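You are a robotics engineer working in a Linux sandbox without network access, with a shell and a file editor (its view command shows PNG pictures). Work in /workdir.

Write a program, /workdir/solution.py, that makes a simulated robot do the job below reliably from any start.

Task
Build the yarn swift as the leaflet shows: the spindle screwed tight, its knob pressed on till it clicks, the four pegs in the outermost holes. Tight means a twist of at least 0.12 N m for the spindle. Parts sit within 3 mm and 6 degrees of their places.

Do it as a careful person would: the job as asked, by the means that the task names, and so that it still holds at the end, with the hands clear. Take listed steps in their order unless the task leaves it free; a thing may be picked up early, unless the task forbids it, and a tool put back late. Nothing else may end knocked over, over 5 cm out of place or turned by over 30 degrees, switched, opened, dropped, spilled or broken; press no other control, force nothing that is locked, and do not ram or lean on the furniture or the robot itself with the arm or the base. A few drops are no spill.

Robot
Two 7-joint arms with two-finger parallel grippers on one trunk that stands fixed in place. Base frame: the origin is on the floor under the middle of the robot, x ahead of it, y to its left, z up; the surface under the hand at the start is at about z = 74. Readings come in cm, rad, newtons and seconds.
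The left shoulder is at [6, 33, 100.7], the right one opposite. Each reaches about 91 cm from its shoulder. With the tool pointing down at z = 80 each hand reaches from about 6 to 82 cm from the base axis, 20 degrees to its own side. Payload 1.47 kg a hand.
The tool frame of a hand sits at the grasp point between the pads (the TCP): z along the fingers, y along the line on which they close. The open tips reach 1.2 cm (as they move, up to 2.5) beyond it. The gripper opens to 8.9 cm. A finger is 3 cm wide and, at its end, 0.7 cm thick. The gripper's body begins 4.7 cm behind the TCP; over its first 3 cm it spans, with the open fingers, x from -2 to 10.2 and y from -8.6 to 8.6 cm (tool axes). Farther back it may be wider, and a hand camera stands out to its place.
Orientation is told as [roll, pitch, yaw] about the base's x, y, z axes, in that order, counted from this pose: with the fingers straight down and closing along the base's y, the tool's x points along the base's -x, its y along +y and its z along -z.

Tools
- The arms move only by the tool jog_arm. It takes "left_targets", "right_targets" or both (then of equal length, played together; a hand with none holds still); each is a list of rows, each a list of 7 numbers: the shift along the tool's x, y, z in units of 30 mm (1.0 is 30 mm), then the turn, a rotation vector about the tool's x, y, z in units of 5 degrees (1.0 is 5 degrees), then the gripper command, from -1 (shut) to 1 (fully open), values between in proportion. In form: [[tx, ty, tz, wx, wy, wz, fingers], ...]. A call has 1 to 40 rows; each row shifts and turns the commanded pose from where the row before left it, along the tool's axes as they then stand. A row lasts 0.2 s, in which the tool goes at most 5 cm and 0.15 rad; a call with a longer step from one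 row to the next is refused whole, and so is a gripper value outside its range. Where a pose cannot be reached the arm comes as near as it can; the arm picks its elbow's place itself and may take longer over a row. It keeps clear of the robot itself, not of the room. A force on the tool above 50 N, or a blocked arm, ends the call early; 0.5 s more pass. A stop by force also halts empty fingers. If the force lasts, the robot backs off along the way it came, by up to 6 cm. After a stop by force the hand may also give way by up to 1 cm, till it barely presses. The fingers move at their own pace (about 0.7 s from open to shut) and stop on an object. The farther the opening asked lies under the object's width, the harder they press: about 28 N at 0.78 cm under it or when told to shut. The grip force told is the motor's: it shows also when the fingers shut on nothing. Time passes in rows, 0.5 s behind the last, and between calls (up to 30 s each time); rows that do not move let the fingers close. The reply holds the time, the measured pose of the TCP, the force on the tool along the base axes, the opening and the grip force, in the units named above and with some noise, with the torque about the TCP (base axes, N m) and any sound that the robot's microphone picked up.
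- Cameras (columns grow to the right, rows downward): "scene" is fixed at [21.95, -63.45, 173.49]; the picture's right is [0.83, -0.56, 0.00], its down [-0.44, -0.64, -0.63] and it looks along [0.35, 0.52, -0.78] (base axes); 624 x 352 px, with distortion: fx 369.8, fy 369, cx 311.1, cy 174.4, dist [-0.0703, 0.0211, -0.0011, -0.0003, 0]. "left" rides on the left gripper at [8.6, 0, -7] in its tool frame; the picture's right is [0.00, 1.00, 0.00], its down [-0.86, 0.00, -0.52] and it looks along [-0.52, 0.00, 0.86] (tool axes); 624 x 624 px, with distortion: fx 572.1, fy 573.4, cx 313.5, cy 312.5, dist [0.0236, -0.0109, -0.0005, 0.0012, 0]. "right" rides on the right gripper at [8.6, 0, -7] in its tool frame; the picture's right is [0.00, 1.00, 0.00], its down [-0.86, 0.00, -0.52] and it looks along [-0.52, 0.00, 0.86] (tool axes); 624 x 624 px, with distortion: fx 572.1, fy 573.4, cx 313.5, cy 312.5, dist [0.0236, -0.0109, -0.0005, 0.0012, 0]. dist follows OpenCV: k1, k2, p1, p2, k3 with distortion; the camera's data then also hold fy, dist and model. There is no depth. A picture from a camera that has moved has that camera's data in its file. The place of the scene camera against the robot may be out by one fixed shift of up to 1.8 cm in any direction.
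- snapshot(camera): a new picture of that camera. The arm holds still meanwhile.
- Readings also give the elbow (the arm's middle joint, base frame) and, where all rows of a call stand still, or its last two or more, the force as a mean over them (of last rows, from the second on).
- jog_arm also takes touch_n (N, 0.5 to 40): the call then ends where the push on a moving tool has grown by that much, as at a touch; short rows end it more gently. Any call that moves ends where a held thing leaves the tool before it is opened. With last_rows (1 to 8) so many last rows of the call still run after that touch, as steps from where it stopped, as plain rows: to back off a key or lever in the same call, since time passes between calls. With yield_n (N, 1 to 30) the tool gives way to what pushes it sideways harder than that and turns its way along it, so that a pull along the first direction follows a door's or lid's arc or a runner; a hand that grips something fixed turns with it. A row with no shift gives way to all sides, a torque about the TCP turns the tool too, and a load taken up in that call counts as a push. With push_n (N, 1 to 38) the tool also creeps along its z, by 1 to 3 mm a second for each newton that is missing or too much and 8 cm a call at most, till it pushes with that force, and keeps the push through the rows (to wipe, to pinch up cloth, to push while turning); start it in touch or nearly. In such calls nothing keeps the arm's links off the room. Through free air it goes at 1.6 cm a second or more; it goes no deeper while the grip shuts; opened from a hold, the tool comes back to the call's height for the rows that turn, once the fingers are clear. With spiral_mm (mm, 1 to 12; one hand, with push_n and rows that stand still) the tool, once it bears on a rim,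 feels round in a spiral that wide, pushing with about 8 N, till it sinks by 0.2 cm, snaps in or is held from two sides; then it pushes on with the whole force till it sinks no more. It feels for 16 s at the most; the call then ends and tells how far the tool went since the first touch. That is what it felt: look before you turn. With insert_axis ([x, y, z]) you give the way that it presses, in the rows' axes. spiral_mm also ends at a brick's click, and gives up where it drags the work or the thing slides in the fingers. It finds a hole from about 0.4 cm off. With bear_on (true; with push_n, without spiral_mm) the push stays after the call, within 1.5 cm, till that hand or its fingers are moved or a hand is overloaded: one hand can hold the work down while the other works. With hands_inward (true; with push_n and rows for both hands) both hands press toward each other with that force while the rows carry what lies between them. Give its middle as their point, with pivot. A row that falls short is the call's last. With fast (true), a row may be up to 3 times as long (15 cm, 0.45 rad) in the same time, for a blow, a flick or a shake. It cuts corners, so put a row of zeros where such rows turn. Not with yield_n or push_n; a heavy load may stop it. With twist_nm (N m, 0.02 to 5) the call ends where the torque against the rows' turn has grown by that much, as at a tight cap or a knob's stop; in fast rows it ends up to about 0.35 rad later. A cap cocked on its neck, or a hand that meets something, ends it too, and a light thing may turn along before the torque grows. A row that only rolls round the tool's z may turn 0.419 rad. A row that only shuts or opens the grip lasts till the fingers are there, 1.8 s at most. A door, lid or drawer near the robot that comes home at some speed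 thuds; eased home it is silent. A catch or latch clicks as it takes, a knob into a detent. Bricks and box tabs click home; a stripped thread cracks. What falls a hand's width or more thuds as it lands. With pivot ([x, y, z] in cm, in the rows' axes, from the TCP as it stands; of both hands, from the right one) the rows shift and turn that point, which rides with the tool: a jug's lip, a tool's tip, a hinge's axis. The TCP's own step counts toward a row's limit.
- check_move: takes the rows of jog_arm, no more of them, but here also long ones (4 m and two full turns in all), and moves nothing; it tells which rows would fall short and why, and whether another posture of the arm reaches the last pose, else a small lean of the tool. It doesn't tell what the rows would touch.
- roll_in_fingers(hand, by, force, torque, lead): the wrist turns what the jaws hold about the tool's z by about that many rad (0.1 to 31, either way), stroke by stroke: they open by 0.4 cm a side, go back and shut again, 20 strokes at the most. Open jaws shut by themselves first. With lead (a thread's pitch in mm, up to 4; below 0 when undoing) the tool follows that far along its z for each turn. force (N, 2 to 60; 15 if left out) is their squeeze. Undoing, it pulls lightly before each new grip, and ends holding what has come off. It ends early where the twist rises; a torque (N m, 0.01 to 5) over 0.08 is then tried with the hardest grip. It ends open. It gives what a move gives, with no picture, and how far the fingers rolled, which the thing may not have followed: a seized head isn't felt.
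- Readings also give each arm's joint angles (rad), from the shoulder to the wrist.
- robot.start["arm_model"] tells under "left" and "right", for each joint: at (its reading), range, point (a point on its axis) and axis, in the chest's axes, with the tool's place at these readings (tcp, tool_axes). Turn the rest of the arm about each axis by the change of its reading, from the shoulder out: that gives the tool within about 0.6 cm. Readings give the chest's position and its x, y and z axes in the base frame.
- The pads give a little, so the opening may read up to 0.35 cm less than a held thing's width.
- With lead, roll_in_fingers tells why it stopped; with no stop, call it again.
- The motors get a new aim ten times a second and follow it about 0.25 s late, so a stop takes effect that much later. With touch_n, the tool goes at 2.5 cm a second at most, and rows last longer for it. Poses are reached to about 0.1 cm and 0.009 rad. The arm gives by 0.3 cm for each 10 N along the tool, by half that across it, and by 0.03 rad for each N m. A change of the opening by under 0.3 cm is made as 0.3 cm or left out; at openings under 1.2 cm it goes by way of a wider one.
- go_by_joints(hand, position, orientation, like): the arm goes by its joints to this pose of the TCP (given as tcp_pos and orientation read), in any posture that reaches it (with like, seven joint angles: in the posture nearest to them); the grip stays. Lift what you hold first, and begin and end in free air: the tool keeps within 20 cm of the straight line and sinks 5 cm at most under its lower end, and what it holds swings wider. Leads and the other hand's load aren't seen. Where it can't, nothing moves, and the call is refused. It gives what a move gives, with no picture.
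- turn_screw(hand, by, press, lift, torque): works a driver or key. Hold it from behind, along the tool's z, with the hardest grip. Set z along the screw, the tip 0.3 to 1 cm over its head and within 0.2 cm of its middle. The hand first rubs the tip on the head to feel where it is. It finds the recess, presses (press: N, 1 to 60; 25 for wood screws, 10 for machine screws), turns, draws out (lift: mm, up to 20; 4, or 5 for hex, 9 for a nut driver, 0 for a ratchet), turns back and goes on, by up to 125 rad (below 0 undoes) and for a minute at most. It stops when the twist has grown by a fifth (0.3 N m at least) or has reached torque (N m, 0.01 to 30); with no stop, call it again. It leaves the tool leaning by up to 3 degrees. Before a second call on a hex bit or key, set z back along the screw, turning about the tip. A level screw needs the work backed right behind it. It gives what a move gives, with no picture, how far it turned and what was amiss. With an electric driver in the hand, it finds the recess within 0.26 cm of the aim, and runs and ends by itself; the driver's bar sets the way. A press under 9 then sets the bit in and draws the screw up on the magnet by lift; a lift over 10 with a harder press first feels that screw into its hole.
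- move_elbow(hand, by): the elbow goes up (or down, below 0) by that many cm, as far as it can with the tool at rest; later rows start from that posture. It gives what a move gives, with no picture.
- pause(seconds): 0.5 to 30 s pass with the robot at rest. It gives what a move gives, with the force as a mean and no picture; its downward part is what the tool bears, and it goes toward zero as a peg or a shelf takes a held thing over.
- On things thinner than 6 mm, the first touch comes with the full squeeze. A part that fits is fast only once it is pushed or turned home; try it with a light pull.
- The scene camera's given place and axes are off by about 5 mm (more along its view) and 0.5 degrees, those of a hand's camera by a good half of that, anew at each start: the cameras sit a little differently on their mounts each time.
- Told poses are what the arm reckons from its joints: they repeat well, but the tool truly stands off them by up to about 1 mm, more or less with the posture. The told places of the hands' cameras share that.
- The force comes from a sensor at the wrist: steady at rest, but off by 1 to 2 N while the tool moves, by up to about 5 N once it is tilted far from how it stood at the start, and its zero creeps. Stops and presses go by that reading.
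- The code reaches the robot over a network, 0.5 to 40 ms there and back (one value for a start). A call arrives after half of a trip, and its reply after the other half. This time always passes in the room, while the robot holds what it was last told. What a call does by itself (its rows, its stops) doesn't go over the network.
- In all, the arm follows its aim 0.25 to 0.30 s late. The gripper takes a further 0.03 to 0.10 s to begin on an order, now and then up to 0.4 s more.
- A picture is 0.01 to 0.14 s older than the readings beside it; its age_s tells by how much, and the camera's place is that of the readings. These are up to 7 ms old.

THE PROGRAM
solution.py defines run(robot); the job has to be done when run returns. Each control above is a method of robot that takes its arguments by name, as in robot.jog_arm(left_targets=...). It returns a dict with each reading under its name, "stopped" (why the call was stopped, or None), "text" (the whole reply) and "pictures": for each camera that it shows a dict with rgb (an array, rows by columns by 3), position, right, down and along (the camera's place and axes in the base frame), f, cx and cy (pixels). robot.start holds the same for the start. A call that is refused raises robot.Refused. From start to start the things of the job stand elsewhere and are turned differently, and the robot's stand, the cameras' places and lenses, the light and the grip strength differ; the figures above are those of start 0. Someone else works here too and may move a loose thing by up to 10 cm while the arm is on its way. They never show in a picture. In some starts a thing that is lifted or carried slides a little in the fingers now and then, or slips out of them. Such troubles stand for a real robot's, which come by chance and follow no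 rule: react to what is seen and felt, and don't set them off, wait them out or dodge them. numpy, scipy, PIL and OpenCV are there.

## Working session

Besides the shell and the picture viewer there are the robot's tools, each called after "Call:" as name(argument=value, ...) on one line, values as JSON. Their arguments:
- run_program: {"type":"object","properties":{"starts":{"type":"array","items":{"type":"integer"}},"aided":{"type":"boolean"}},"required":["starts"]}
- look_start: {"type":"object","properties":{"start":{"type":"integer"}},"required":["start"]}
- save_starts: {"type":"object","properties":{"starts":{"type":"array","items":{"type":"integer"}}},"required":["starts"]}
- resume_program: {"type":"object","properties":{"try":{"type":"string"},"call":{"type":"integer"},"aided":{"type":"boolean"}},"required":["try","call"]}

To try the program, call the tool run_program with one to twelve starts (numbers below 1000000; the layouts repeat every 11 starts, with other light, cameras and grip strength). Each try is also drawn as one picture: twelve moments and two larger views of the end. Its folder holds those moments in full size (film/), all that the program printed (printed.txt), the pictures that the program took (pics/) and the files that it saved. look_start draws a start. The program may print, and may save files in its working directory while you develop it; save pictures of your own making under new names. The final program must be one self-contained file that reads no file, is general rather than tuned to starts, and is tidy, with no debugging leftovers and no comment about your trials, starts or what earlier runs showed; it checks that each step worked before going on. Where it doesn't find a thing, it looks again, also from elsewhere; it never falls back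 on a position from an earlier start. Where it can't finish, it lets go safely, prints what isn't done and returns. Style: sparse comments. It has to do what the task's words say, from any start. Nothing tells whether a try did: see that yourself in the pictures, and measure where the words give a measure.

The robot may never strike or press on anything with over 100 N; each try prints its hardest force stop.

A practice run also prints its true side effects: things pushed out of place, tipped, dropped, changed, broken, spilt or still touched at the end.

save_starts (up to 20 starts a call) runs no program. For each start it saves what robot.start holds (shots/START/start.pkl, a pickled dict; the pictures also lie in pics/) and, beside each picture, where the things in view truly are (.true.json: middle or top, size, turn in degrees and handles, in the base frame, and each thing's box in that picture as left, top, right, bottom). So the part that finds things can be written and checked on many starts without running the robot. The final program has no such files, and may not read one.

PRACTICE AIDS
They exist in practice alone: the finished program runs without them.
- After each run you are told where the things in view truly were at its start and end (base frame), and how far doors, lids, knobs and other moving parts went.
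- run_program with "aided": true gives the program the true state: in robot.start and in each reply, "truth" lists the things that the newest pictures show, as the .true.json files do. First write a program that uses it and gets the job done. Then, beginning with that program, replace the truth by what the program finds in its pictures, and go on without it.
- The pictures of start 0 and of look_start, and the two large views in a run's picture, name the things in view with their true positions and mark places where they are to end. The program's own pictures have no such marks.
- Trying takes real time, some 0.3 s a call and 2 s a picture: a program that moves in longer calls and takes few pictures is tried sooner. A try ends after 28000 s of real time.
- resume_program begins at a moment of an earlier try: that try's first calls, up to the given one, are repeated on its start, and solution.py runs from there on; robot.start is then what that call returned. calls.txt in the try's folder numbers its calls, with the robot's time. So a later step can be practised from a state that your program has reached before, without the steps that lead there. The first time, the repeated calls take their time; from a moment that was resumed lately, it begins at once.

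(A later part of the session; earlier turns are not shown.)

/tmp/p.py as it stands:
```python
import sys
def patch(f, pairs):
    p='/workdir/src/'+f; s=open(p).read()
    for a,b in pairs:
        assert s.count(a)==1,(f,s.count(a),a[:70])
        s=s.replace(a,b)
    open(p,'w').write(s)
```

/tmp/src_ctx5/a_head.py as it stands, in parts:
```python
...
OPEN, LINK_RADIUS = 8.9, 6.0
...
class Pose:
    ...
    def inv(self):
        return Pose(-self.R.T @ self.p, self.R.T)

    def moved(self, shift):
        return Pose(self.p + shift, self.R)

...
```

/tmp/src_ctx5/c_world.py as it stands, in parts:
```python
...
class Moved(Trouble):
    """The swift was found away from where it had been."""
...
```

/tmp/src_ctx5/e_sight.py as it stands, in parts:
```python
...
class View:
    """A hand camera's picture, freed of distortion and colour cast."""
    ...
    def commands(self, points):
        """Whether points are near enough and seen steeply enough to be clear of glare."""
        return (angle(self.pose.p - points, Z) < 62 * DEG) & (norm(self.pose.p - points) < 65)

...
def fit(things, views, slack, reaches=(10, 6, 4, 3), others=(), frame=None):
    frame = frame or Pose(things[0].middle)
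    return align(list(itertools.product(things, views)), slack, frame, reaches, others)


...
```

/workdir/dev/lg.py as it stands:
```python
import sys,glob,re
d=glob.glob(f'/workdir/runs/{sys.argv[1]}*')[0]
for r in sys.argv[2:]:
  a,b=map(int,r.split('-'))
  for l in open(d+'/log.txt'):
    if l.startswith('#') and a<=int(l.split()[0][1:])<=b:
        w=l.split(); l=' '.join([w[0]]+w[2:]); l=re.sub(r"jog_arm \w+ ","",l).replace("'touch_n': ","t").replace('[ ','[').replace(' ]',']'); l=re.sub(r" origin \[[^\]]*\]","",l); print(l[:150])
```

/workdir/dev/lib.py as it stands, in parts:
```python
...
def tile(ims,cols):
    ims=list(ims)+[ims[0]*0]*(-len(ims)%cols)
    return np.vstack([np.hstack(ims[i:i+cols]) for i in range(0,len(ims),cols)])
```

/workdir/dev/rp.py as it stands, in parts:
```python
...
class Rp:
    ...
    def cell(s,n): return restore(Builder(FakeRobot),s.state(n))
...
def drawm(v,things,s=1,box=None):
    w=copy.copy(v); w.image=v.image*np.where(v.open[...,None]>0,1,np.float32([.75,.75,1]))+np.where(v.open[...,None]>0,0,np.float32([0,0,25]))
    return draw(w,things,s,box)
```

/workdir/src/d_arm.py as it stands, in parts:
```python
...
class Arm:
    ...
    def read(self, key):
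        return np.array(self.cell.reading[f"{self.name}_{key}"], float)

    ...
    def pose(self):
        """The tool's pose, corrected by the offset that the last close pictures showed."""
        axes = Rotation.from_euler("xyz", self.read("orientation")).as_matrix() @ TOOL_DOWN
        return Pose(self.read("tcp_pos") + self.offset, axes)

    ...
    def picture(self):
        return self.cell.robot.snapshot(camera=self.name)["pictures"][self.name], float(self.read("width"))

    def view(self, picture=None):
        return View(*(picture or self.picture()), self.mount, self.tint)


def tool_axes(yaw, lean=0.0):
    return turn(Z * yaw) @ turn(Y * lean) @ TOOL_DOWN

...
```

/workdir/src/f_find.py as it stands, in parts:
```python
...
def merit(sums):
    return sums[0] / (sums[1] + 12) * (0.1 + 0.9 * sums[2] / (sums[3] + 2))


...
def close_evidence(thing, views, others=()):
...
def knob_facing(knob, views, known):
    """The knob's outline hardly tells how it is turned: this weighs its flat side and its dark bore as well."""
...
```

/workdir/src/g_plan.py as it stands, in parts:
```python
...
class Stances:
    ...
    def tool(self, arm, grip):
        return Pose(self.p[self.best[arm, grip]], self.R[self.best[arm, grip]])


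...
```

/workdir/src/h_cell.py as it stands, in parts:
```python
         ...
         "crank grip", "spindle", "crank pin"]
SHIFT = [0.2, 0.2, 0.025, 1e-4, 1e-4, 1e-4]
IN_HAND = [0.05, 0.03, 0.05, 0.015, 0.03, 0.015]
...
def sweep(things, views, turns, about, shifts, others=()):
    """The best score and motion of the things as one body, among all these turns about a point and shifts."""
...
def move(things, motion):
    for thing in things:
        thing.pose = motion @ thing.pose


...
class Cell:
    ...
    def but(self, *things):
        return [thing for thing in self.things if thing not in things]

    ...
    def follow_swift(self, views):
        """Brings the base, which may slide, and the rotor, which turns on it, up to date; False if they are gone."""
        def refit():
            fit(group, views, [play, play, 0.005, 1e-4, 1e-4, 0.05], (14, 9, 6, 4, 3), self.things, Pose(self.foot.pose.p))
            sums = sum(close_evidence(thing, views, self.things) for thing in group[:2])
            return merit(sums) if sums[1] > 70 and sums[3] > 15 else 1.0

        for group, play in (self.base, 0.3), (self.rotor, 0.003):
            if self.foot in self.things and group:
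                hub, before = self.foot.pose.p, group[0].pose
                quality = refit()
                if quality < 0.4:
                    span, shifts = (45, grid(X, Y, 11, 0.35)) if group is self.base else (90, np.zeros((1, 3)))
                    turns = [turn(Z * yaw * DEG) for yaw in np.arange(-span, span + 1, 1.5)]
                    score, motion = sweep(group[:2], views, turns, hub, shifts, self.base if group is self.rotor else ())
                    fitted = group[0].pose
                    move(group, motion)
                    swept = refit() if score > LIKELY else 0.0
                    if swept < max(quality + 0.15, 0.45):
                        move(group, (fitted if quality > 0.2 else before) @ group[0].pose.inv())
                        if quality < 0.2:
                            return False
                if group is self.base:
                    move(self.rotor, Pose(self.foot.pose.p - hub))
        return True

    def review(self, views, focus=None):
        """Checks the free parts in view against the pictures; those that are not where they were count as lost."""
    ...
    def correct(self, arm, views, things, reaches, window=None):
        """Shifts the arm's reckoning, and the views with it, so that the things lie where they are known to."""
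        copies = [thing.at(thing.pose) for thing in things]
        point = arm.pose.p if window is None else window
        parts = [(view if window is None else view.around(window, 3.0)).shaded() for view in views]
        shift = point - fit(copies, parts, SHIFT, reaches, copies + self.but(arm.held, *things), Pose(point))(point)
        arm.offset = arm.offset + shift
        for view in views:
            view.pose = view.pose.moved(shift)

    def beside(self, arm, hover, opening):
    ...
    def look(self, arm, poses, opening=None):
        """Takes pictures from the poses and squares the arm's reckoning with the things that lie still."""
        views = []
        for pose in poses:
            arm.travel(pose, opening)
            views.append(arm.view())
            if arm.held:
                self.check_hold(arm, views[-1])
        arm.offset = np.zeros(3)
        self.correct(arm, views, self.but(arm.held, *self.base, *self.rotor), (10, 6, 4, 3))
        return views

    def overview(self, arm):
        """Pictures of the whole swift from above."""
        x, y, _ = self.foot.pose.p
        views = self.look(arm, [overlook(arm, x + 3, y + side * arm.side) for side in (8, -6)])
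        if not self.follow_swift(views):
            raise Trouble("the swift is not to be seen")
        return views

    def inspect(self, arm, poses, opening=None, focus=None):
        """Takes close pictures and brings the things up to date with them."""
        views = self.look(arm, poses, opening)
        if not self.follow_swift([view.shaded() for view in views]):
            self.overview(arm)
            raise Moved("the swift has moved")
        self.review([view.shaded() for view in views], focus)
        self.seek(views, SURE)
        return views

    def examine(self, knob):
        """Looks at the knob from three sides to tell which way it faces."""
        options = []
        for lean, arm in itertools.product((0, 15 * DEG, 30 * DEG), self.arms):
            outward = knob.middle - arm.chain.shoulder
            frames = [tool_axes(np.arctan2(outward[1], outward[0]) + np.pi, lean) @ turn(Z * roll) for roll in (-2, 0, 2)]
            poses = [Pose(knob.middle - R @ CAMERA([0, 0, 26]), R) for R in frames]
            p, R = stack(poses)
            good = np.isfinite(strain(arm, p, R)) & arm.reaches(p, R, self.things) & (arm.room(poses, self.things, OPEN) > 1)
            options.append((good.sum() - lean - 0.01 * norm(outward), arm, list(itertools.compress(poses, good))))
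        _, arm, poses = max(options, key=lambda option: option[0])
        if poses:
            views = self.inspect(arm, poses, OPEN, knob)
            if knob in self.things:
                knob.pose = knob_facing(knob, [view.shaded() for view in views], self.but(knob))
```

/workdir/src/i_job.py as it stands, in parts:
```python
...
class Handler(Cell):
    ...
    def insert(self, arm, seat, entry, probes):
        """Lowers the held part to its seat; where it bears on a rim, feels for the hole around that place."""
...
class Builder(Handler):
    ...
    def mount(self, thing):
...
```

```bash
cd /workdir; rm -rf /tmp/src_ctx6; cp -r src /tmp/src_ctx6; cat > /tmp/e1.py <<'E'
import sys; sys.path.insert(0,'/tmp')
from p import patch
patch('h_cell.py',[
("SHIFT = [0.2, 0.2, 0.025, 1e-4, 1e-4, 1e-4]","SHIFT = [0.2, 0.2, 0.1, 1e-4, 1e-4, 1e-4]"),
("""        def refit():
            fit(group, views, [play, play, 0.005, 1e-4, 1e-4, 0.05], (14, 9, 6, 4, 3), self.things, Pose(self.foot.pose.p))
            sums = sum(close_evidence(thing, views, self.things) for thing in group[:2])
            return merit(sums) if sums[1] > 70 and sums[3] > 15 else 1.0

        for group, play in (self.base, 0.3), (self.rotor, 0.003):
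            if self.foot in self.things and group:
                hub, before = self.foot.pose.p, group[0].pose
""","""        def refit():
            fit(group, shaded, [play, play, 0.08, 1e-4, 1e-4, 0.05], (14, 9, 6, 4, 3), self.things, Pose(self.foot.pose.p))
            sums = sum(close_evidence(thing, shaded, self.things) for thing in group[:2])
            return merit(sums) if sums[1] > 70 and sums[3] > 15 else 1.0

        for group, play in (self.base, 0.3), (self.rotor, 0.05):
            if self.foot in self.things and group:
                hub, before, shaded = self.foot.pose.p, group[0].pose, [view.shaded() for view in views]
"""),
("sweep(group[:2], views, turns,","sweep(group[:2], shaded, turns,"),
("""                if group is self.base:
                    move(self.rotor, Pose(self.foot.pose.p - hub))
        return True
""","""                # The base cannot rise, nor the rotor leave its hub: what looks like that is the arm's error.
                error = (before.p - group[0].pose.p) * (Z if group is self.base else 1)
                move(group + views, Pose(error))
                if group is self.base:
                    move(self.rotor, Pose(self.foot.pose.p - hub))
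        return True
"""),
('''        """Shifts the arm's reckoning, and the views with it, so that the things lie where they are known to."""''',
 '''        """Shifts the views, and the arm's reckoning with them, so that the things lie where they are known to."""'''),
("""        shift = point - fit(copies, parts, SHIFT, reaches, copies + self.but(arm.held, *things), Pose(point))(point)
        arm.offset = arm.offset + shift
        for view in views:
            view.pose = view.pose.moved(shift)
""","""        move(views, fit(copies, parts, SHIFT, reaches, copies + self.but(arm.held, *things), Pose(point)).inv())
        arm.trust(views[-1])
"""),
("""        arm.offset = np.zeros(3)
        self.correct(arm, views,""","""        self.correct(arm, views,"""),
("""        if not self.follow_swift([view.shaded() for view in views]):
            self.overview(arm)
            raise Moved("the swift has moved")
""","""        if not self.follow_swift(views):
            self.overview(arm)
            raise Moved("the swift has moved")
        arm.trust(views[-1])
"""),
("""        if poses:
            views = self.inspect(arm, poses, OPEN, knob)
            if knob in self.things:
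                knob.pose = knob_facing(knob, [view.shaded() for view in views], self.but(knob))
""","""        views = [self.inspect(arm, [pose], OPEN)[0].shaded() for pose in poses]
        if views and knob in self.things:
            self.review(views, knob)
        if views and knob in self.things:
            knob.pose = knob_facing(knob, views, self.but(knob))
"""),
])
patch('d_arm.py',[
("""    def view(self, picture=None):
        return View(*(picture or self.picture()), self.mount, self.tint)
""","""    def view(self, picture=None):
        return View(*(picture or self.picture()), self.mount, self.tint)

    def trust(self, view):
        self.offset = view.pose.p - view.tool(self.mount.p)
""")])
E
python3 /tmp/e1.py; python3 dev/lg.py 026_start24 820-950 | cut -c1-200
```

```text
#822 13 {t3} row 13 : TOUCH p [65.16 -3.12 83.84] F [0. -0.5 -0.5] T [0.08, 0.0, 0.0] w 3.31
#822 inserted off [0.04 -0.06 0.09]
#826 truth hub disc [65.3, -3.0, 81.5] tilt 0
#826 inspect right 1 offset [0.14 -0.11 -0.] hub disc q0.74 at [65.17 -3.22 81.53] |err [-0.13 -0.22 0.03] tilt 0.4/0
#826 PRESS
#826 BRING knob [68.27 -26.27 76.07] 1
#832 inspect right 3 offset [-0.01 -0.01 -0.02] knob q0.51 at [68.33 -26.28 76.12] |err [-0.07 0.02 0.02] tilt 0.0/0
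#832 EXAMINED [68.35 -26.12 76.46] |err [-0.05 0.18 0.36] tilt 49.1/0
#832 plan knob 3.4 right w2.7 c0.0 lean4u yaw125 -> board via
#836 inspect right 2 offset [-0.03 -0.08 -0.01] knob q0.72 at [68.32 -26.24 76.4] |err [-0.08 0.06 0.3] tilt 49.1/0
#836 plan knob 1.9 right w2.7 c0.0 lean4u yaw125 -> board via
#839 taken w 2.77 grip 25.9
#841 truth spindle knob [50.3, 0.3, 86.6] tilt 24
#841 hold knob mid [-0.3 0. 0.39] rot [-0. -0. -0.] q0.49 |err [-0.06 -0.59 0.17] tilt 25.0/24
#843 truth spindle knob [42.4, -2.9, 76.1] tilt 24
#843 hold knob mid [-0.01 0. -0.01] rot [-0. -0.1 -0.] q0.45 |err [-0.03 -0.48 0.1] tilt 24.8/24
#843 inspect right 2 offset [-0.06 0.06 -0.] foot |err [-0.13 -0.17 0.03] tilt 0.0/0 dyaw -0.4
#843 insert lean20d yaw-90 told seat [42.48 -1.89 77.29]
#847 5 {t3} row 5 : TOUCH p [42.52 -1.91 77.35] F [0. -0.4 -0.2] T [0.02, 0.0, -0.01] w 2.77
#847 inserted off [0.04 -0.02 0.06]
#851 inspect right 1 offset [0.04 0. 0.] knob q0.48 at [42.27 -2.72 75.53] |err [0.07 0.18 0.33] tilt 25.0/0
#857 inspect right 3 offset [-0.02 0.22 0.] knob q0.71 at [42.2 -2.76 75.44] |err [-0. 0.14 0.24] tilt 25.0/0
#857 EXAMINED [42.06 -2.51 75.54] |err [-0.14 0.39 0.34] tilt 48.0/0
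#857 plan knob 3.4 left w2.7 c0.0 lean3u yaw128 -> board via
#862 inspect left 2 offset [-0.1 0.16 0.] knob q0.52 at [42.19 -2.72 75.5] |err [-0.01 0.18 0.3] tilt 48.0/0
#862 plan knob 1.9 left w2.7 c0.0 lean3u yaw128 -> board via
#867 taken w 2.81 grip 26.2
#869 truth spindle knob [34.5, -6.0, 86.8] tilt 23
#869 hold knob mid [-0.38 -0.01 0.52] rot [0. 0.4 0.] q0.64 |err [0.05 0.39 -0.07] tilt 25.8/23
#871 hold knob mid [0.01 -0. 0.01] rot [0. 0.2 0.] q0.69 |err [-0.02 0.43 -0.12] tilt 25.7/23
#871 inspect left 2 offset [-0.05 0.04 0.] foot |err [-0.19 0.08 0.03] tilt 0.0/0 dyaw -0.7
#871 insert lean21d yaw90 told seat [42.47 -4.28 77.43]
#876 5 {t3} row 5 : TOUCH p [42.47 -4.32 77.35] F [-0.6 0.6 -0.2] T [-0.04, -0.09, -0.06] w 2.81
#876 inserted off [0. -0.04 -0.08]
#880 inspect left 1 offset [-0.1 -0.02 0.] knob q0.58 at [42.47 -2.97 75.4] |err [-0.13 -0.37 0.2] tilt 25.6/0
#887 inspect right 3 offset [-0.04 -0.43 -0.] knob q0.75 at [42.52 -2.91 75.42] |err [-0.08 -0.31 0.22] tilt 25.6/0
#887 EXAMINED [42.39 -2.94 75.53] |err [-0.21 -0.34 0.33] tilt 50.7/0
#887 plan knob 3.4 left w2.7 c0.0 lean6u yaw151 -> board via
#892 inspect left 2 offset [-0.11 -0.08 -0.] knob q0.52 at [42.49 -2.68 75.48] |err [-0.11 -0.08 0.28] tilt 50.7/0
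#892 plan knob 1.9 left w2.7 c0.0 lean6u yaw151 -> board via
#897 taken w 2.7 grip 26.2
#899 hold knob mid [-0.51 -0.01 0.58] rot [0. -0.2 0.] q0.56 |err [0.06 0.61 -0.14] tilt 24.9/26
#901 hold knob mid [0.01 -0. 0.] rot [0. 0.1 0.] q0.64 |err [0.06 0.58 -0.11] tilt 25.0/26
#901 inspect left 2 offset [-0.03 0.04 0.] foot |err [5.08 -1.13 0.03] tilt 0.0/0 dyaw -2.7
#901 insert lean20d yaw90 told seat [42.45 -4.4 77.45]
#905 4 {t3} row 4 : TOUCH p [42.5 -4.41 77.34] F [-1.1 0.6 -0.3] T [-0.05, -0.14, -0.07] w 2.7
#905 inserted off [0.05 -0.01 -0.11]
#909 inspect left 1 offset [-0.08 -0. 0.] knob q0.55 at [42.51 -2.93 75.38] |err [-0.09 -0.33 0.18] tilt 25.0/0
#916 inspect right 3 offset [-0.01 -0.38 -0.01] knob q0.73 at [42.54 -2.88 75.43] |err [-0.06 -0.28 0.23] tilt 25.0/0
#916 EXAMINED [42.41 -2.86 75.52] |err [-0.19 -0.26 0.32] tilt 50.4/0
#916 plan knob 3.4 right w2.7 c0.0 lean20d yaw-46 -> board via
#920 LOSE knob [42.41 -2.86 75.52]
#920 FOUND knob [42.58 -2.81 75.15] tilt 0 q0.56
#920 inspect right 2 offset [-0.08 0.04 -0.] knob q0.56 at [42.58 -2.81 75.15] |err [-0.02 -0.21 -0.05] tilt 0.0/0
#920 plan knob 0.2 right w2.7 c0.0 lean0d yaw-135 -> spindle goal
#924 inspect right 2 offset [0.09 -0.05 -0.] knob q0.74 at [42.56 -2.79 75.2] |err [-0.04 -0.19 0.] tilt 0.0/0
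#924 plan knob -1.3 right w2.7 c0.0 lean0d yaw-135 -> spindle goal
#929 taken w 2.74 grip 26.1
#931 truth spindle knob [61.8, 3.7, 87.1] tilt 1
#931 hold knob mid [0.02 -0. 0.01] rot [0. 0. 0.] q0.57 |err [-0.29 -0.1 0.09] tilt 0.4/1
#933 truth spindle knob [65.8, -3.2, 85.1] tilt 0
#933 hold knob mid [0.02 0. 0.01] rot [0. -0. 0.] q0.64 |err [-0.27 -0.11 0.09] tilt 0.2/0
#935 truth spindle knob [69.3, -11.3, 105.2] tilt 25
#935 hold knob mid [0.02 0.01 0.01] rot [-0. 0. 0.] q0.74 |err [-0.25 0.03 0.01] tilt 24.9/25
#937 truth spindle knob [69.2, 2.7, 105.2] tilt 25
#937 hold knob mid [0.01 0. 0.] rot [0. 0. 0.] q0.70 |err [-0.23 -0. 0.1] tilt 25.1/25
#937 TROUBLE in inspect : the swift has moved
#939 hold knob mid [0.01 -0. -0.] rot [0. 0. -0.] q0.61 |err [-0.18 -0.03 0.07] tilt 0.0/0
#941 hold knob mid [-0. -0. -0.01] rot [0. 0. -0.] q0.61 |err [-0.21 -0.1 0.1] tilt 0.0/0
#941 inspect right 2 offset [0.08 -0.09 -0.] foot |err [-0.11 -0.13 0.03] tilt 0.0/0 dyaw -0.7
#941 insert lean0d yaw-150 told seat [65. -3.1 84.98]
#943 9 {t3} row 9 : TOUCH p [65. -3.11 85.04] F [0.2 -0.5 0.2] T [0.09, 0.01, -0.01] w 2.74
#943 inserted off [0. -0.01 0.06]
#947 truth spindle knob [65.2, -3.0, 83.3] tilt 0
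#947 inspect right 1 offset [0.15 -0.04 -0.] knob q0.74 at [65.19 -3.14 83.38] |err [-0.01 -0.14 0.08] tilt 0.1/0
#949 inspect right 1 offset [0.12 -0.08 -0.] knob q0.75 at [65.19 -3.14 83.37] |err [-0.01 -0.14 0.07] tilt 0.1/0
```

```bash
cd /workdir; cat > /tmp/v1.py <<'E'
exec(open('/workdir/dev/rp.py').read())
R=Rp('runs/026_start24'); c=R.cell(892)
ims=[]
for n in (899,901):
    v=R.view(n,True); ims.append(drawm(v,c.base+c.rotor,1.1))
    print([close_evidence(t,[v.shaded()],c.things) for t in c.base[:2]+c.rotor], v.pose.p, v.commands(c.foot.middle))
cv2.imwrite('/tmp/a.png',np.hstack(ims))
E
OMP_NUM_THREADS=1 python3 /tmp/v1.py;  python3 dev/lg.py 026_start24 950-1140 | cut -c1-200
```

```text
[array([0., 0., 0., 0.]), array([0., 0., 0., 0.]), array([0., 0., 0., 0.]), array([0., 0., 0., 0.])] [ 34.22 -16.75  92.2 ] False
[array([0., 0., 0., 0.]), array([0., 0., 0., 0.]), array([0., 0., 0., 0.]), array([0., 0., 0., 0.])] [ 42.11 -13.77  81.64] False
#951 7 {t3} row 7 : TOUCH p [65.22 -3.04 87.12] F [0.2 -0.8 0.2] T [0.11, 0.02, 0.0] w 0.0
#952 10 {'push_n': 16, 'yield_n': 2} p [65.23 -3.01 86.98] F [-1.4 -1.9 15.2] T [0.05, 0.06, 0.0] w 0.0
#952 TEXT [[1.0, 0.0, 0.0004], [0.0, 1.0, 0.0], [-0.0004, 0.0, 1.0]] heard: snap
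#954 BRING peg [65.36 11.61 79.7] 1
#954 plan peg 0.7 left w2.0 c0.0 lean30u yaw165 -> white arm goal
#959 inspect left 2 offset [-0.04 0.02 0.] peg q0.88 at [65.37 11.59 79.68] |err [-0.03 -0.01 -0.02] tilt 0.6/0
#959 plan peg -0.8 left w2.0 c0.0 lean30u yaw165 -> white arm goal
#964 taken w 1.94 grip 25.6
#966 truth skein peg [77.1, 15.7, 90.3] tilt 1
#966 hold peg mid [-0.03 -0.02 -0.02] rot [0.2 -0.4 0.2] q0.76 |err [-0.07 -0.06 0.03] tilt 0.8/1
#968 truth skein peg [76.7, 7.4, 86.9] tilt 0
#968 hold peg mid [-0.01 -0. -0.01] rot [0. -0.2 0.] q0.74 |err [-0.06 0.02 0.01] tilt 0.5/0
#968 inspect left 2 offset [-0.01 0.02 0.] foot |err [-0.09 -0.01 0.03] tilt 0.0/0 dyaw 0.4
#968 aim shift [-0.06 -0.1 -0.]
#968 insert lean31u yaw165 told seat [76.14 7.66 89.27]
#973 12 {t3} p [76.12 7.7 89.13] F [-1. 0.7 -0.3] T [-0.07, -0.1, -0.03] w 1.94
#973 inserted off [-0.02 0.04 -0.14]
#977 truth skein peg [76.8, 7.5, 84.3] tilt 0
#977 inspect left 1 offset [-0.02 -0.03 0.] peg q0.65 at [76.78 7.54 84.41] |err [-0.02 0.04 0.11] tilt 0.2/0
#977 BRING peg [64.43 -36.05 79.75] 1
#977 plan peg 0.0 right w2.0 c0.0 lean0u yaw180 -> blue arm goal
#982 inspect right 2 offset [0.13 0. -0.01] peg q0.91 at [64.53 -36.15 79.99] |err [0.13 0.05 0.29] tilt 0.5/0
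#982 plan peg -1.5 right w2.0 c0.0 lean1d yaw-180 -> blue arm goal
#986 taken w 1.98 grip 26.0
#988 truth skein peg [48.9, 14.0, 90.7] tilt 1
#988 hold peg mid [-0.13 0.02 0.4] rot [-0.2 1. 0.] q0.77 |err [-0.2 -0.21 -0.02] tilt 1.0/1
#990 truth skein peg [54.7, 8.4, 86.6] tilt 1
#990 hold peg mid [0.01 -0. -0.01] rot [0. 0.1 0.] q0.75 |err [-0.28 -0.19 -0.01] tilt 1.1/1
#990 inspect right 2 offset [0.07 -0. -0.] foot |err [-0.01 -0.22 0.03] tilt 0.0/0 dyaw 0.5
#990 aim shift [0.04 -0.04 -0.]
#990 insert lean1d yaw-135 told seat [54.78 8.32 89.88]
#992 12 {t3} p [54.78 8.37 89.66] F [0.2 -0.9 -0.9] T [0.16, 0.01, -0.03] w 1.98
#992 inserted off [0. 0.05 -0.22]
#996 truth skein peg [54.8, 8.3, 84.3] tilt 0
#996 inspect right 1 offset [0.19 0. -0.] peg q0.86 at [54.83 8.27 84.42] |err [0.03 -0.03 0.12] tilt 0.4/0
#996 BRING peg [80.59 -44.86 78.81] 1
#996 plan peg 0.7 right w1.3 c0.0 lean30u yaw165 -> blue arm goal
#1000 inspect right 2 offset [-0.06 -0.02 -0.01] peg q0.65 at [80.6 -44.85 78.81] |err [-0.1 -0.05 0.01] tilt 0.1/0
#1000 plan peg -0.8 right w1.3 c0.0 lean30u yaw165 -> blue arm goal
#1004 taken w 1.25 grip 25.8
#1006 truth skein peg [76.3, -22.8, 90.3] tilt 0
#1006 hold peg mid [-0. 0. -0.] rot [0. 0.1 0.] q0.59 |err [-0.16 -0.03 0.04] tilt 0.3/0
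#1008 truth skein peg [75.8, -14.6, 86.8] tilt 0
#1008 hold peg mid [-0. 0. -0.] rot [0. -0. 0.] q0.59 |err [-0.11 -0.09 0.09] tilt 0.3/0
#1008 inspect right 2 offset [-0.04 0.14 -0.01] foot |err [-0.18 0.33 0.03] tilt 0.0/0 dyaw 0.0
#1008 aim shift [-0.08 0.08 -0.]
#1008 insert lean30u yaw-165 told seat [75.27 -14.35 85.37]
#1010 12 {t3} p [75.29 -14.35 85.17] F [0.6 -1. -0.6] T [0.11, -0.03, 0.05] w 1.25
#1010 inserted off [0.02 0. -0.2]
#1014 truth skein peg [75.9, -14.1, 84.3] tilt 0
#1014 inspect right 1 offset [-0.06 0.17 -0.] peg q0.79 at [75.73 -13.99 84.42] |err [-0.17 0.11 0.12] tilt 0.2/0
#1014 BRING peg [87.5 -33.37 75.1] 1
#1014 plan peg 8.5 right w1.3 c0.8 lean38u yaw-161 -> board via
#1018 inspect right 2 offset [-0.04 0.08 -0.01] peg q0.74 at [87.48 -33.38 75.12] |err [-0.02 0.02 0.02] tilt 91.8/93
#1018 plan peg 7.0 right w1.3 c0.8 lean38u yaw-161 -> board via
#1022 taken w 1.29 grip 26.1
#1025 truth skein peg [27.7, -4.2, 87.3] tilt 92
#1025 hold peg mid [0.04 0. 0.03] rot [-0.1 1.2 0.] q0.61 |err [-0.08 -0.01 -0.14] tilt 90.9/92
#1027 truth skein peg [38.1, -3.1, 76.3] tilt 92
#1027 hold peg mid [0. -0. 0.] rot [0. 0.2 -0.] q0.56 |err [-0.09 0.04 -0.16] tilt 90.5/92
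#1027 inspect right 2 offset [-0.08 -0. -0.] foot |err [-0.18 0.35 0.03] tilt 0.0/0 dyaw 0.0
#1027 insert lean37u yaw135 told seat [37.52 -2.44 77.27]
#1030 4 {t3} row 4 : TOUCH p [37.52 -2.37 77.18] F [0.6 -0.4 -0.7] T [0.02, -0.04, -0.01] w 1.29
#1030 inserted off [-0. 0.07 -0.09]
#1034 truth skein peg [37.9, -3.0, 75.1] tilt 92
#1034 inspect right 1 offset [0.08 0.06 0.] peg q0.76 at [37.89 -2.85 75.1] |err [-0.01 0.15 0.] tilt 91.9/92
#1034 plan peg 2.5 left w1.3 c0.8 lean32d yaw135 -> white arm goal
#1039 inspect left 2 offset [-0.01 0.16 0.] peg q0.85 at [37.89 -2.85 75.1] |err [-0.01 0.15 0.] tilt 91.8/92
#1039 plan peg 1.0 left w1.3 c0.8 lean32d yaw136 -> white arm goal
#1044 taken w 1.29 grip 26.2
#1046 truth skein peg [45.2, -16.0, 90.3] tilt 0
#1046 hold peg mid [-0.01 -0. 0.] rot [-0.1 0.1 -0.1] q0.71 |err [-0.05 0.04 0.01] tilt 0.3/0
#1050 truth skein peg [53.8, -13.4, 86.8] tilt 0
#1050 hold peg mid [0. 0. 0.01] rot [0. 0.1 0.] q0.77 |err [0.01 0. 0.01] tilt 0.0/0
#1050 inspect left 2 offset [-0.07 0. 0.01] foot |err [-0.21 0.03 0.03] tilt 0.0/0 dyaw 0.9
#1050 aim shift [-0.06 -0.08 0.]
#1050 insert lean60u yaw135 told seat [52.38 -11.98 84.56]
#1052 12 {t3} p [52.47 -11.97 84.42] F [-0.8 0.5 -0.1] T [-0.06, 0.01, -0.02] w 1.29
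#1052 inserted off [0.09 0.01 -0.14]
#1056 truth skein peg [54.0, -13.5, 84.3] tilt 0
#1056 inspect left 1 offset [-0.1 -0.11 0.01] peg q0.75 at [53.76 -13.47 84.47] |err [-0.24 0.03 0.17] tilt 1.3/0
#1056 BRING crank pin [70.31 29.31 77.98] 1
#1056 plan crank pin 0.2 left w0.8 c0.0 lean15u yaw-180 -> white arm goal
#1060 inspect left 2 offset [-0.06 0.04 0.] crank pin q0.82 at [70.32 29.25 77.98] |err [-0.08 0.05 -0.02] tilt 0.5/0
#1060 plan crank pin -1.3 left w0.8 c0.0 lean14u yaw-180 -> white arm goal
#1064 taken w 0.8 grip 26.0
#1066 truth crank pin [64.0, 0.1, 89.1] tilt 0
#1066 hold crank pin mid [-0.01 0. -0.01] rot [-0. 0.3 -0.] q0.57 |err [-0.04 -0.01 0.02] tilt 0.1/0
#1068 truth crank pin [60.7, -7.1, 85.2] tilt 0
#1068 hold crank pin mid [-0. 0. -0.] rot [0. 0.2 0.] q0.51 |err [-0.01 0.01 0.01] tilt 0.7/0
#1068 inspect left 2 offset [-0.12 0.08 0.] foot |err [-0.16 0.04 0.03] tilt 0.0/0 dyaw 0.5
#1068 aim shift [-0.04 -0.07 -0.]
#1068 insert lean14u yaw150 told seat [60.65 -6.91 85.45]
#1073 12 {t3} p [60.65 -6.97 85.31] F [-0.1 0.2 0.1] T [-0.03, 0.01, -0.02] w 0.8
#1073 inserted off [-0. -0.06 -0.14]
#1077 truth crank pin [60.9, -7.1, 82.6] tilt 0
#1077 inspect left 1 offset [-0.11 -0.03 -0.] crank pin q0.84 at [60.78 -7.13 82.72] |err [-0.12 -0.03 0.12] tilt 0.6/0
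#1077 BRING crank grip [81.18 25.62 76.68] 1
#1077 plan crank grip 0.6 left w2.1 c0.0 lean16u yaw180 -> crank pin goal
#1081 inspect left 2 offset [-0.04 0.01 -0.01] crank grip q0.89 at [81.18 25.62 76.69] |err [-0.02 0.02 -0.01] tilt 0.2/0
#1081 plan crank grip -0.8 left w2.1 c0.0 lean15u yaw-180 -> crank pin goal
#1087 taken w 2.01 grip 25.9
#1089 truth crank grip [64.3, 0.1, 90.6] tilt 0
#1089 hold crank grip mid [-0. -0. -0.] rot [0. -0. 0.] q0.65 |err [-0.02 -0.01 -0.03] tilt 0.2/0
#1091 truth crank grip [60.8, -7.1, 88.6] tilt 0
#1091 hold crank grip mid [-0. 0. 0.] rot [-0. 0. -0.] q0.68 |err [-0.02 -0.05 -0.01] tilt 0.2/0
#1091 inspect left 2 offset [-0.08 0.08 -0.] foot |err [-0.15 0.07 0.03] tilt 0.0/0 dyaw 0.5
#1091 aim shift [-0.02 -0.02 -0.]
#1091 insert lean15u yaw150 told seat [60.58 -6.93 84.92]
#1093 22 {t3} row 22 : TOUCH p [60.67 -7.01 84.91] F [-0.1 0.5 0.9] T [-0.05, -0.02, -0.03] w 2.01
#1093 inserted off [0.09 -0.08 -0.01]
#1097 truth skein peg [75.8, 8.4, 84.3] tilt 0
#1097 truth skein peg [53.7, 7.4, 84.3] tilt 0
#1097 truth skein peg [59.6, -17.0, 76.0] tilt 93
#1097 truth crank grip [61.0, -7.4, 83.7] tilt 0
#1097 inspect left 1 offset [-0.07 0.06 0.] crank grip q0.78 at [60.98 -7.32 83.79] |err [-0.02 0.08 0.09] tilt 0.3/0
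#1097 plan crank grip 0.0 right w2.1 c0.0 lean0u yaw-150 -> crank pin goal
#1102 inspect right 2 offset [0.08 0.11 -0.02] crank grip q0.80 at [61.06 -7.26 83.95] |err [0.06 0.14 0.25] tilt 0.2/0
#1102 plan crank grip -1.5 right w2.1 c0.0 lean0u yaw-150 -> crank pin goal
#1107 taken w 2.09 grip 25.6
#1109 truth crank grip [57.0, -0.4, 90.3] tilt 0
#1109 hold crank grip mid [0. -0. 0.01] rot [-0. -0.1 -0.] q0.50 |err [-0.08 0.05 0.29] tilt 0.3/0
#1111 hold crank grip mid [-0. 0. 0.] rot [-0. -0. 0.] q0.52 |err [-0.04 0.05 0.27] tilt 0.4/1
#1111 inspect right 2 offset [0.11 0.17 -0.] foot |err [-0.05 0.22 0.03] tilt 0.0/0 dyaw -0.5
#1111 aim shift [0.11 -0.04 -0.]
#1111 insert lean0u yaw-150 told seat [60.88 -7.32 85.03]
#1114 22 {t3} row 22 : TOUCH p [60.93 -7.33 85.29] F [0.6 -0.5 -0.1] T [0.11, 0.05, -0.01] w 2.09
#1115 3 {t3} row 3 : TOUCH p [60.92 -7.35 85.28] F [0.9 -0.6 0.2] T [0.14, 0.07, -0.01] w 2.09
#1115 inserted off [0.04 -0.03 0.25]
#1119 truth skein peg [73.7, 9.9, 84.3] tilt 0
#1119 truth skein peg [52.1, 4.8, 84.3] tilt 0
#1119 truth crank pin [63.1, -6.6, 82.0] tilt 88
#1119 truth crank grip [62.0, -6.9, 82.1] tilt 90
#1121 truth skein peg [78.6, -11.2, 84.3] tilt 0
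#1123 TROUBLE in inspect : the swift has moved
#1123 plan crank grip 0.2 right w2.1 c0.0 lean0u yaw135 -> crank pin goal
#1127 LOSE crank grip [61.19 -7.2 83.76]
#1127 FOUND crank grip [61.8 -6.7 82.17] tilt 95 q0.69
#1127 inspect right 2 offset [0.03 0. -0.] crank grip q0.69 at [61.8 -6.7 82.17] |err [-0.2 0.2 0.07] tilt 94.9/90
#1127 plan crank grip None
#1127 TROUBLE in take : no way was found to handle the crank grip
#1127 plan crank grip None
#1127 TROUBLE in take : no way was found to handle the crank grip
#1127 plan crank grip None
#1127 TROUBLE in take : no way was found to handle the crank grip
#1127 plan crank grip None
#1127 TROUBLE in take : no way was found to handle the crank grip
#1127 plan crank grip None
#1127 TROUBLE in take : no way was found to handle the crank grip
#1127 plan crank grip None
#1127 TROUBLE in take : no way was found to handle the crank grip
#1127 plan crank grip None
#1127 TROUBLE in take : no way was found to handle the crank grip
#1127 plan crank grip None
#1127 TROUBLE in take : no way was found to handle the crank grip
#1127 plan crank grip None
#1127 TROUBLE in take : no way was found to handle the crank grip
#1127 plan crank grip None
#1127 TROUBLE in take : no way was found to handle the crank grip
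#1127 plan crank grip None
#1127 TROUBLE in take : no way was found to handle the crank grip
#1127 plan crank grip None
#1127 TROUBLE in take : no way was found to handle the crank grip
#1127 TROUBLE in bring : a step failed time and again
#1128 END pics 193 cpu 248
```

View /tmp/a.png

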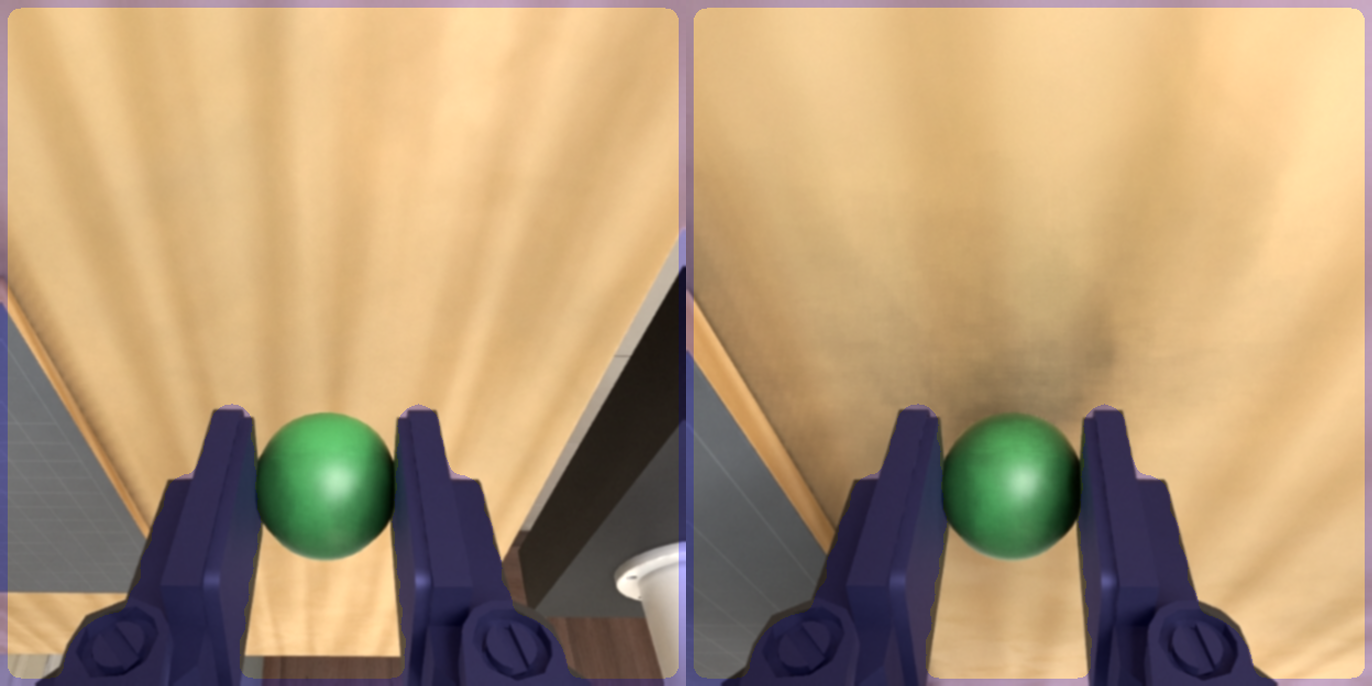

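```bash
cd /workdir; awk '$1>=1088 && $1<=1098 || $1>=1111 && $1<=1119' runs/026_start24/calls.txt | cut -c1-200; awk '$1>=1090 && $1<=1098 || $1>=1111 && $1<=1119' runs/026_start24/q.txt;  awk '$1>=1090 && $1<=1119' runs/026_start24/text.txt | cut -c1-200; python3 dev/lg.py 026_start33 478-500 | cut -c1-200;  awk '$1>=486 && $1<=496' runs/026_start33/q.txt
```

```text
1088 1916.6 s jog_arm
1089 1916.6 s snapshot
1090 1918.6 s jog_arm
1091 1918.7 s snapshot
1092 1920.4 s jog_arm
1093 1925.9 s jog_arm
1094 1927.1 s jog_arm
1095 1928.6 s jog_arm
1096 1930.0 s jog_arm
1097 1930.0 s snapshot
1098 1939.4 s jog_arm
1111 1966.0 s snapshot
1112 1970.9 s jog_arm
1113 1972.1 s jog_arm
1114 1977.3 s jog_arm
1115 1978.6 s jog_arm
1116 1979.8 s jog_arm
1117 1981.3 s jog_arm
1118 1982.7 s jog_arm
1119 1982.8 s snapshot
1090 left 0.543 0.585 0.127 1.511 -0.143 0.798 0.204 60.5 -7.0 90.0 -0.002 0.258 2.62 23.21 21.9 122.27
1092 left 0.538 0.588 0.127 1.525 -0.141 0.773 0.201 60.59 -6.93 89.4 0.002 0.263 2.62 23.31 21.91 122.2
1093 left 0.545 0.651 0.117 1.559 -0.157 0.677 0.215 60.67 -7.01 84.91 0.0 0.265 2.62 24.4 21.11 120.91
1094 left 0.539 0.651 0.12 1.559 -0.155 0.677 0.204 60.72 -6.96 84.89 0.0 0.265 2.611 24.49 21.21 120.82
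1095 left 0.532 0.553 0.133 1.587 -0.141 0.745 0.197 59.67 -6.43 89.2 0.002 0.265 2.611 22.71 22.3 122.91
1096 left 0.532 0.553 0.133 1.587 -0.141 0.745 0.197 59.67 -6.42 89.19 0.0 0.265 2.611 22.71 22.3 122.91
1098 left -0.195 0.091 -0.335 1.747 0.03 1.311 -0.037 49.89 57.85 103.36 -0.002 -0.002 -2.642 13.09 36.19 129.39
1112 right 0.361 0.525 0.094 1.539 -0.045 1.082 -0.056 60.88 -7.31 89.44 -0.007 -0.002 -2.621 23.8 -25.82 123.41
1113 right 0.367 0.524 0.091 1.541 -0.054 1.079 -0.049 60.88 -7.31 89.46 0.002 0.0 -2.621 23.72 -25.69 123.5
1114 right 0.365 0.571 0.091 1.59 -0.061 0.983 -0.052 60.93 -7.33 85.29 0.002 0.002 -2.613 24.71 -25.32 122.49
1115 right 0.365 0.571 0.091 1.592 -0.061 0.981 -0.054 60.92 -7.35 85.28 0.002 0.002 -2.613 24.71 -25.32 122.49
1116 right 0.367 0.569 0.091 1.595 -0.061 0.979 -0.052 60.82 -7.27 85.22 0.002 0.002 -2.613 24.69 -25.31 122.59
1117 right 0.363 0.517 0.096 1.543 -0.054 1.084 -0.056 60.78 -7.32 89.76 0.002 0.002 -2.613 23.59 -25.8 123.6
1118 right 0.363 0.517 0.096 1.543 -0.056 1.084 -0.056 60.79 -7.32 89.75 0.002 0.002 -2.613 23.59 -25.8 123.6
#478 inspect left 2 offset [-0.03 -0.02 0.01] crank grip q0.76 at [78.68 40.92 75.78] |err [-0.12 0.02 -0.02] tilt 0.0/0
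#478 plan crank grip -1.3 left w2.1 c0.0 lean15u yaw-180 -> crank pin goal
#482 taken w 2.0 grip 24.6
#484 truth crank grip [64.4, -0.2, 90.6] tilt 0
#484 hold crank grip mid [0.04 -0. 0.05] rot [-0. -0.1 -0.] q0.60 |err [-0.08 0.02 -0.04] tilt 0.3/0
#486 truth crank grip [60.9, -7.5, 88.5] tilt 0
#486 hold crank grip mid [0. -0. 0.] rot [-0. 0. -0.] q0.57 |err [-0.03 0.04 -0.03] tilt 0.4/0
#486 inspect left 2 offset [-0.15 0.03 0.] foot |err [-0.25 -0.03 0.01] tilt 0.1/0 dyaw 0.1
#486 aim shift [-0. 0.01 -0.]
#486 insert lean15u yaw150 told seat [60.56 -7.25 84.96]
#491 22 {t3} p [60.64 -7.32 84.91] F [-0.5 -0.6 2.7] T [0.05, -0.06, 0.01] w 2.0
#491 inserted off [0.08 -0.07 -0.05]
#492 TEXT t axes: [[1.0, 0.0, 0.0], [0.0, 1.0, 0.0], [0.0, 0.0, 1.0]] heard: thud
#495 truth skein peg [75.5, 12.4, 76.0] tilt 93
#495 truth skein peg [53.0, -12.6, 84.3] tilt 0
#495 truth skein peg [74.7, -15.1, 84.3] tilt 0
#495 truth skein peg [55.5, 9.3, 84.3] tilt 0
#495 truth crank pin [60.4, -6.7, 82.6] tilt 0
#495 truth crank grip [60.4, -6.6, 83.7] tilt 0
#495 inspect left 1 offset [-0.12 0.02 0.] crank grip q0.72 at [60.25 -6.65 83.76] |err [-0.15 -0.05 0.06] tilt 1.3/0
#495 TRUE UP
#500 LOSE peg [77.06 6.68 84.35]
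#500 trued True foot [64.91 -2.99 74.91] -88.0 facing -90.0 rotor -51.6 ['peg']
#500 BRING peg [77.06 6.68 84.35] 1
487 left 0.672 0.593 -0.037 1.508 -0.021 0.784 0.136 60.56 -7.25 89.46 -0.003 0.259 2.62 22.29 20.2 122.09
488 left 0.668 0.588 -0.033 1.525 -0.016 0.763 0.133 60.53 -7.24 89.35 0.004 0.269 2.622 22.3 20.4 122.2
489 left 0.668 0.597 -0.033 1.503 -0.019 0.785 0.126 60.64 -7.29 89.45 -0.003 0.258 2.611 22.4 20.19 121.99
490 left 0.668 0.586 -0.033 1.525 -0.016 0.763 0.133 60.52 -7.23 89.41 0.005 0.267 2.622 22.31 20.39 122.21
491 left 0.667 0.649 -0.03 1.559 -0.017 0.665 0.136 60.64 -7.32 84.91 0.003 0.269 2.622 23.28 19.6 120.91
492 left 0.667 0.656 -0.031 1.55 -0.021 0.675 0.138 60.69 -7.27 84.78 0.0 0.262 2.621 23.39 19.5 120.7
493 left 0.67 0.557 -0.03 1.58 -0.024 0.745 0.141 59.62 -6.72 89.12 0.0 0.264 2.62 21.7 20.71 122.8
494 left 0.67 0.559 -0.03 1.578 -0.024 0.745 0.141 59.64 -6.73 89.11 0.0 0.262 2.621 21.7 20.71 122.8
496 left -0.03 0.113 -0.515 1.742 0.061 1.299 -0.065 50.28 58.03 102.95 0.002 0.003 -2.648 13.81 35.79 129.31
```

```bash
cd /workdir; cat > /tmp/v1.py <<'E'
exec(open('/workdir/dev/rp.py').read())
R=Rp('runs/026_start24'); 
ims=[]
for n in (1089,1091,1097,1109,1111,1119):
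    c=R.cell(n); v=R.view(n,True); ims.append(drawm(v,c.rotor,0.85))
cv2.imwrite('/tmp/a.png',tile(ims,3))
E
OMP_NUM_THREADS=1 python3 /tmp/v1.py
```

```text
(no output)
```

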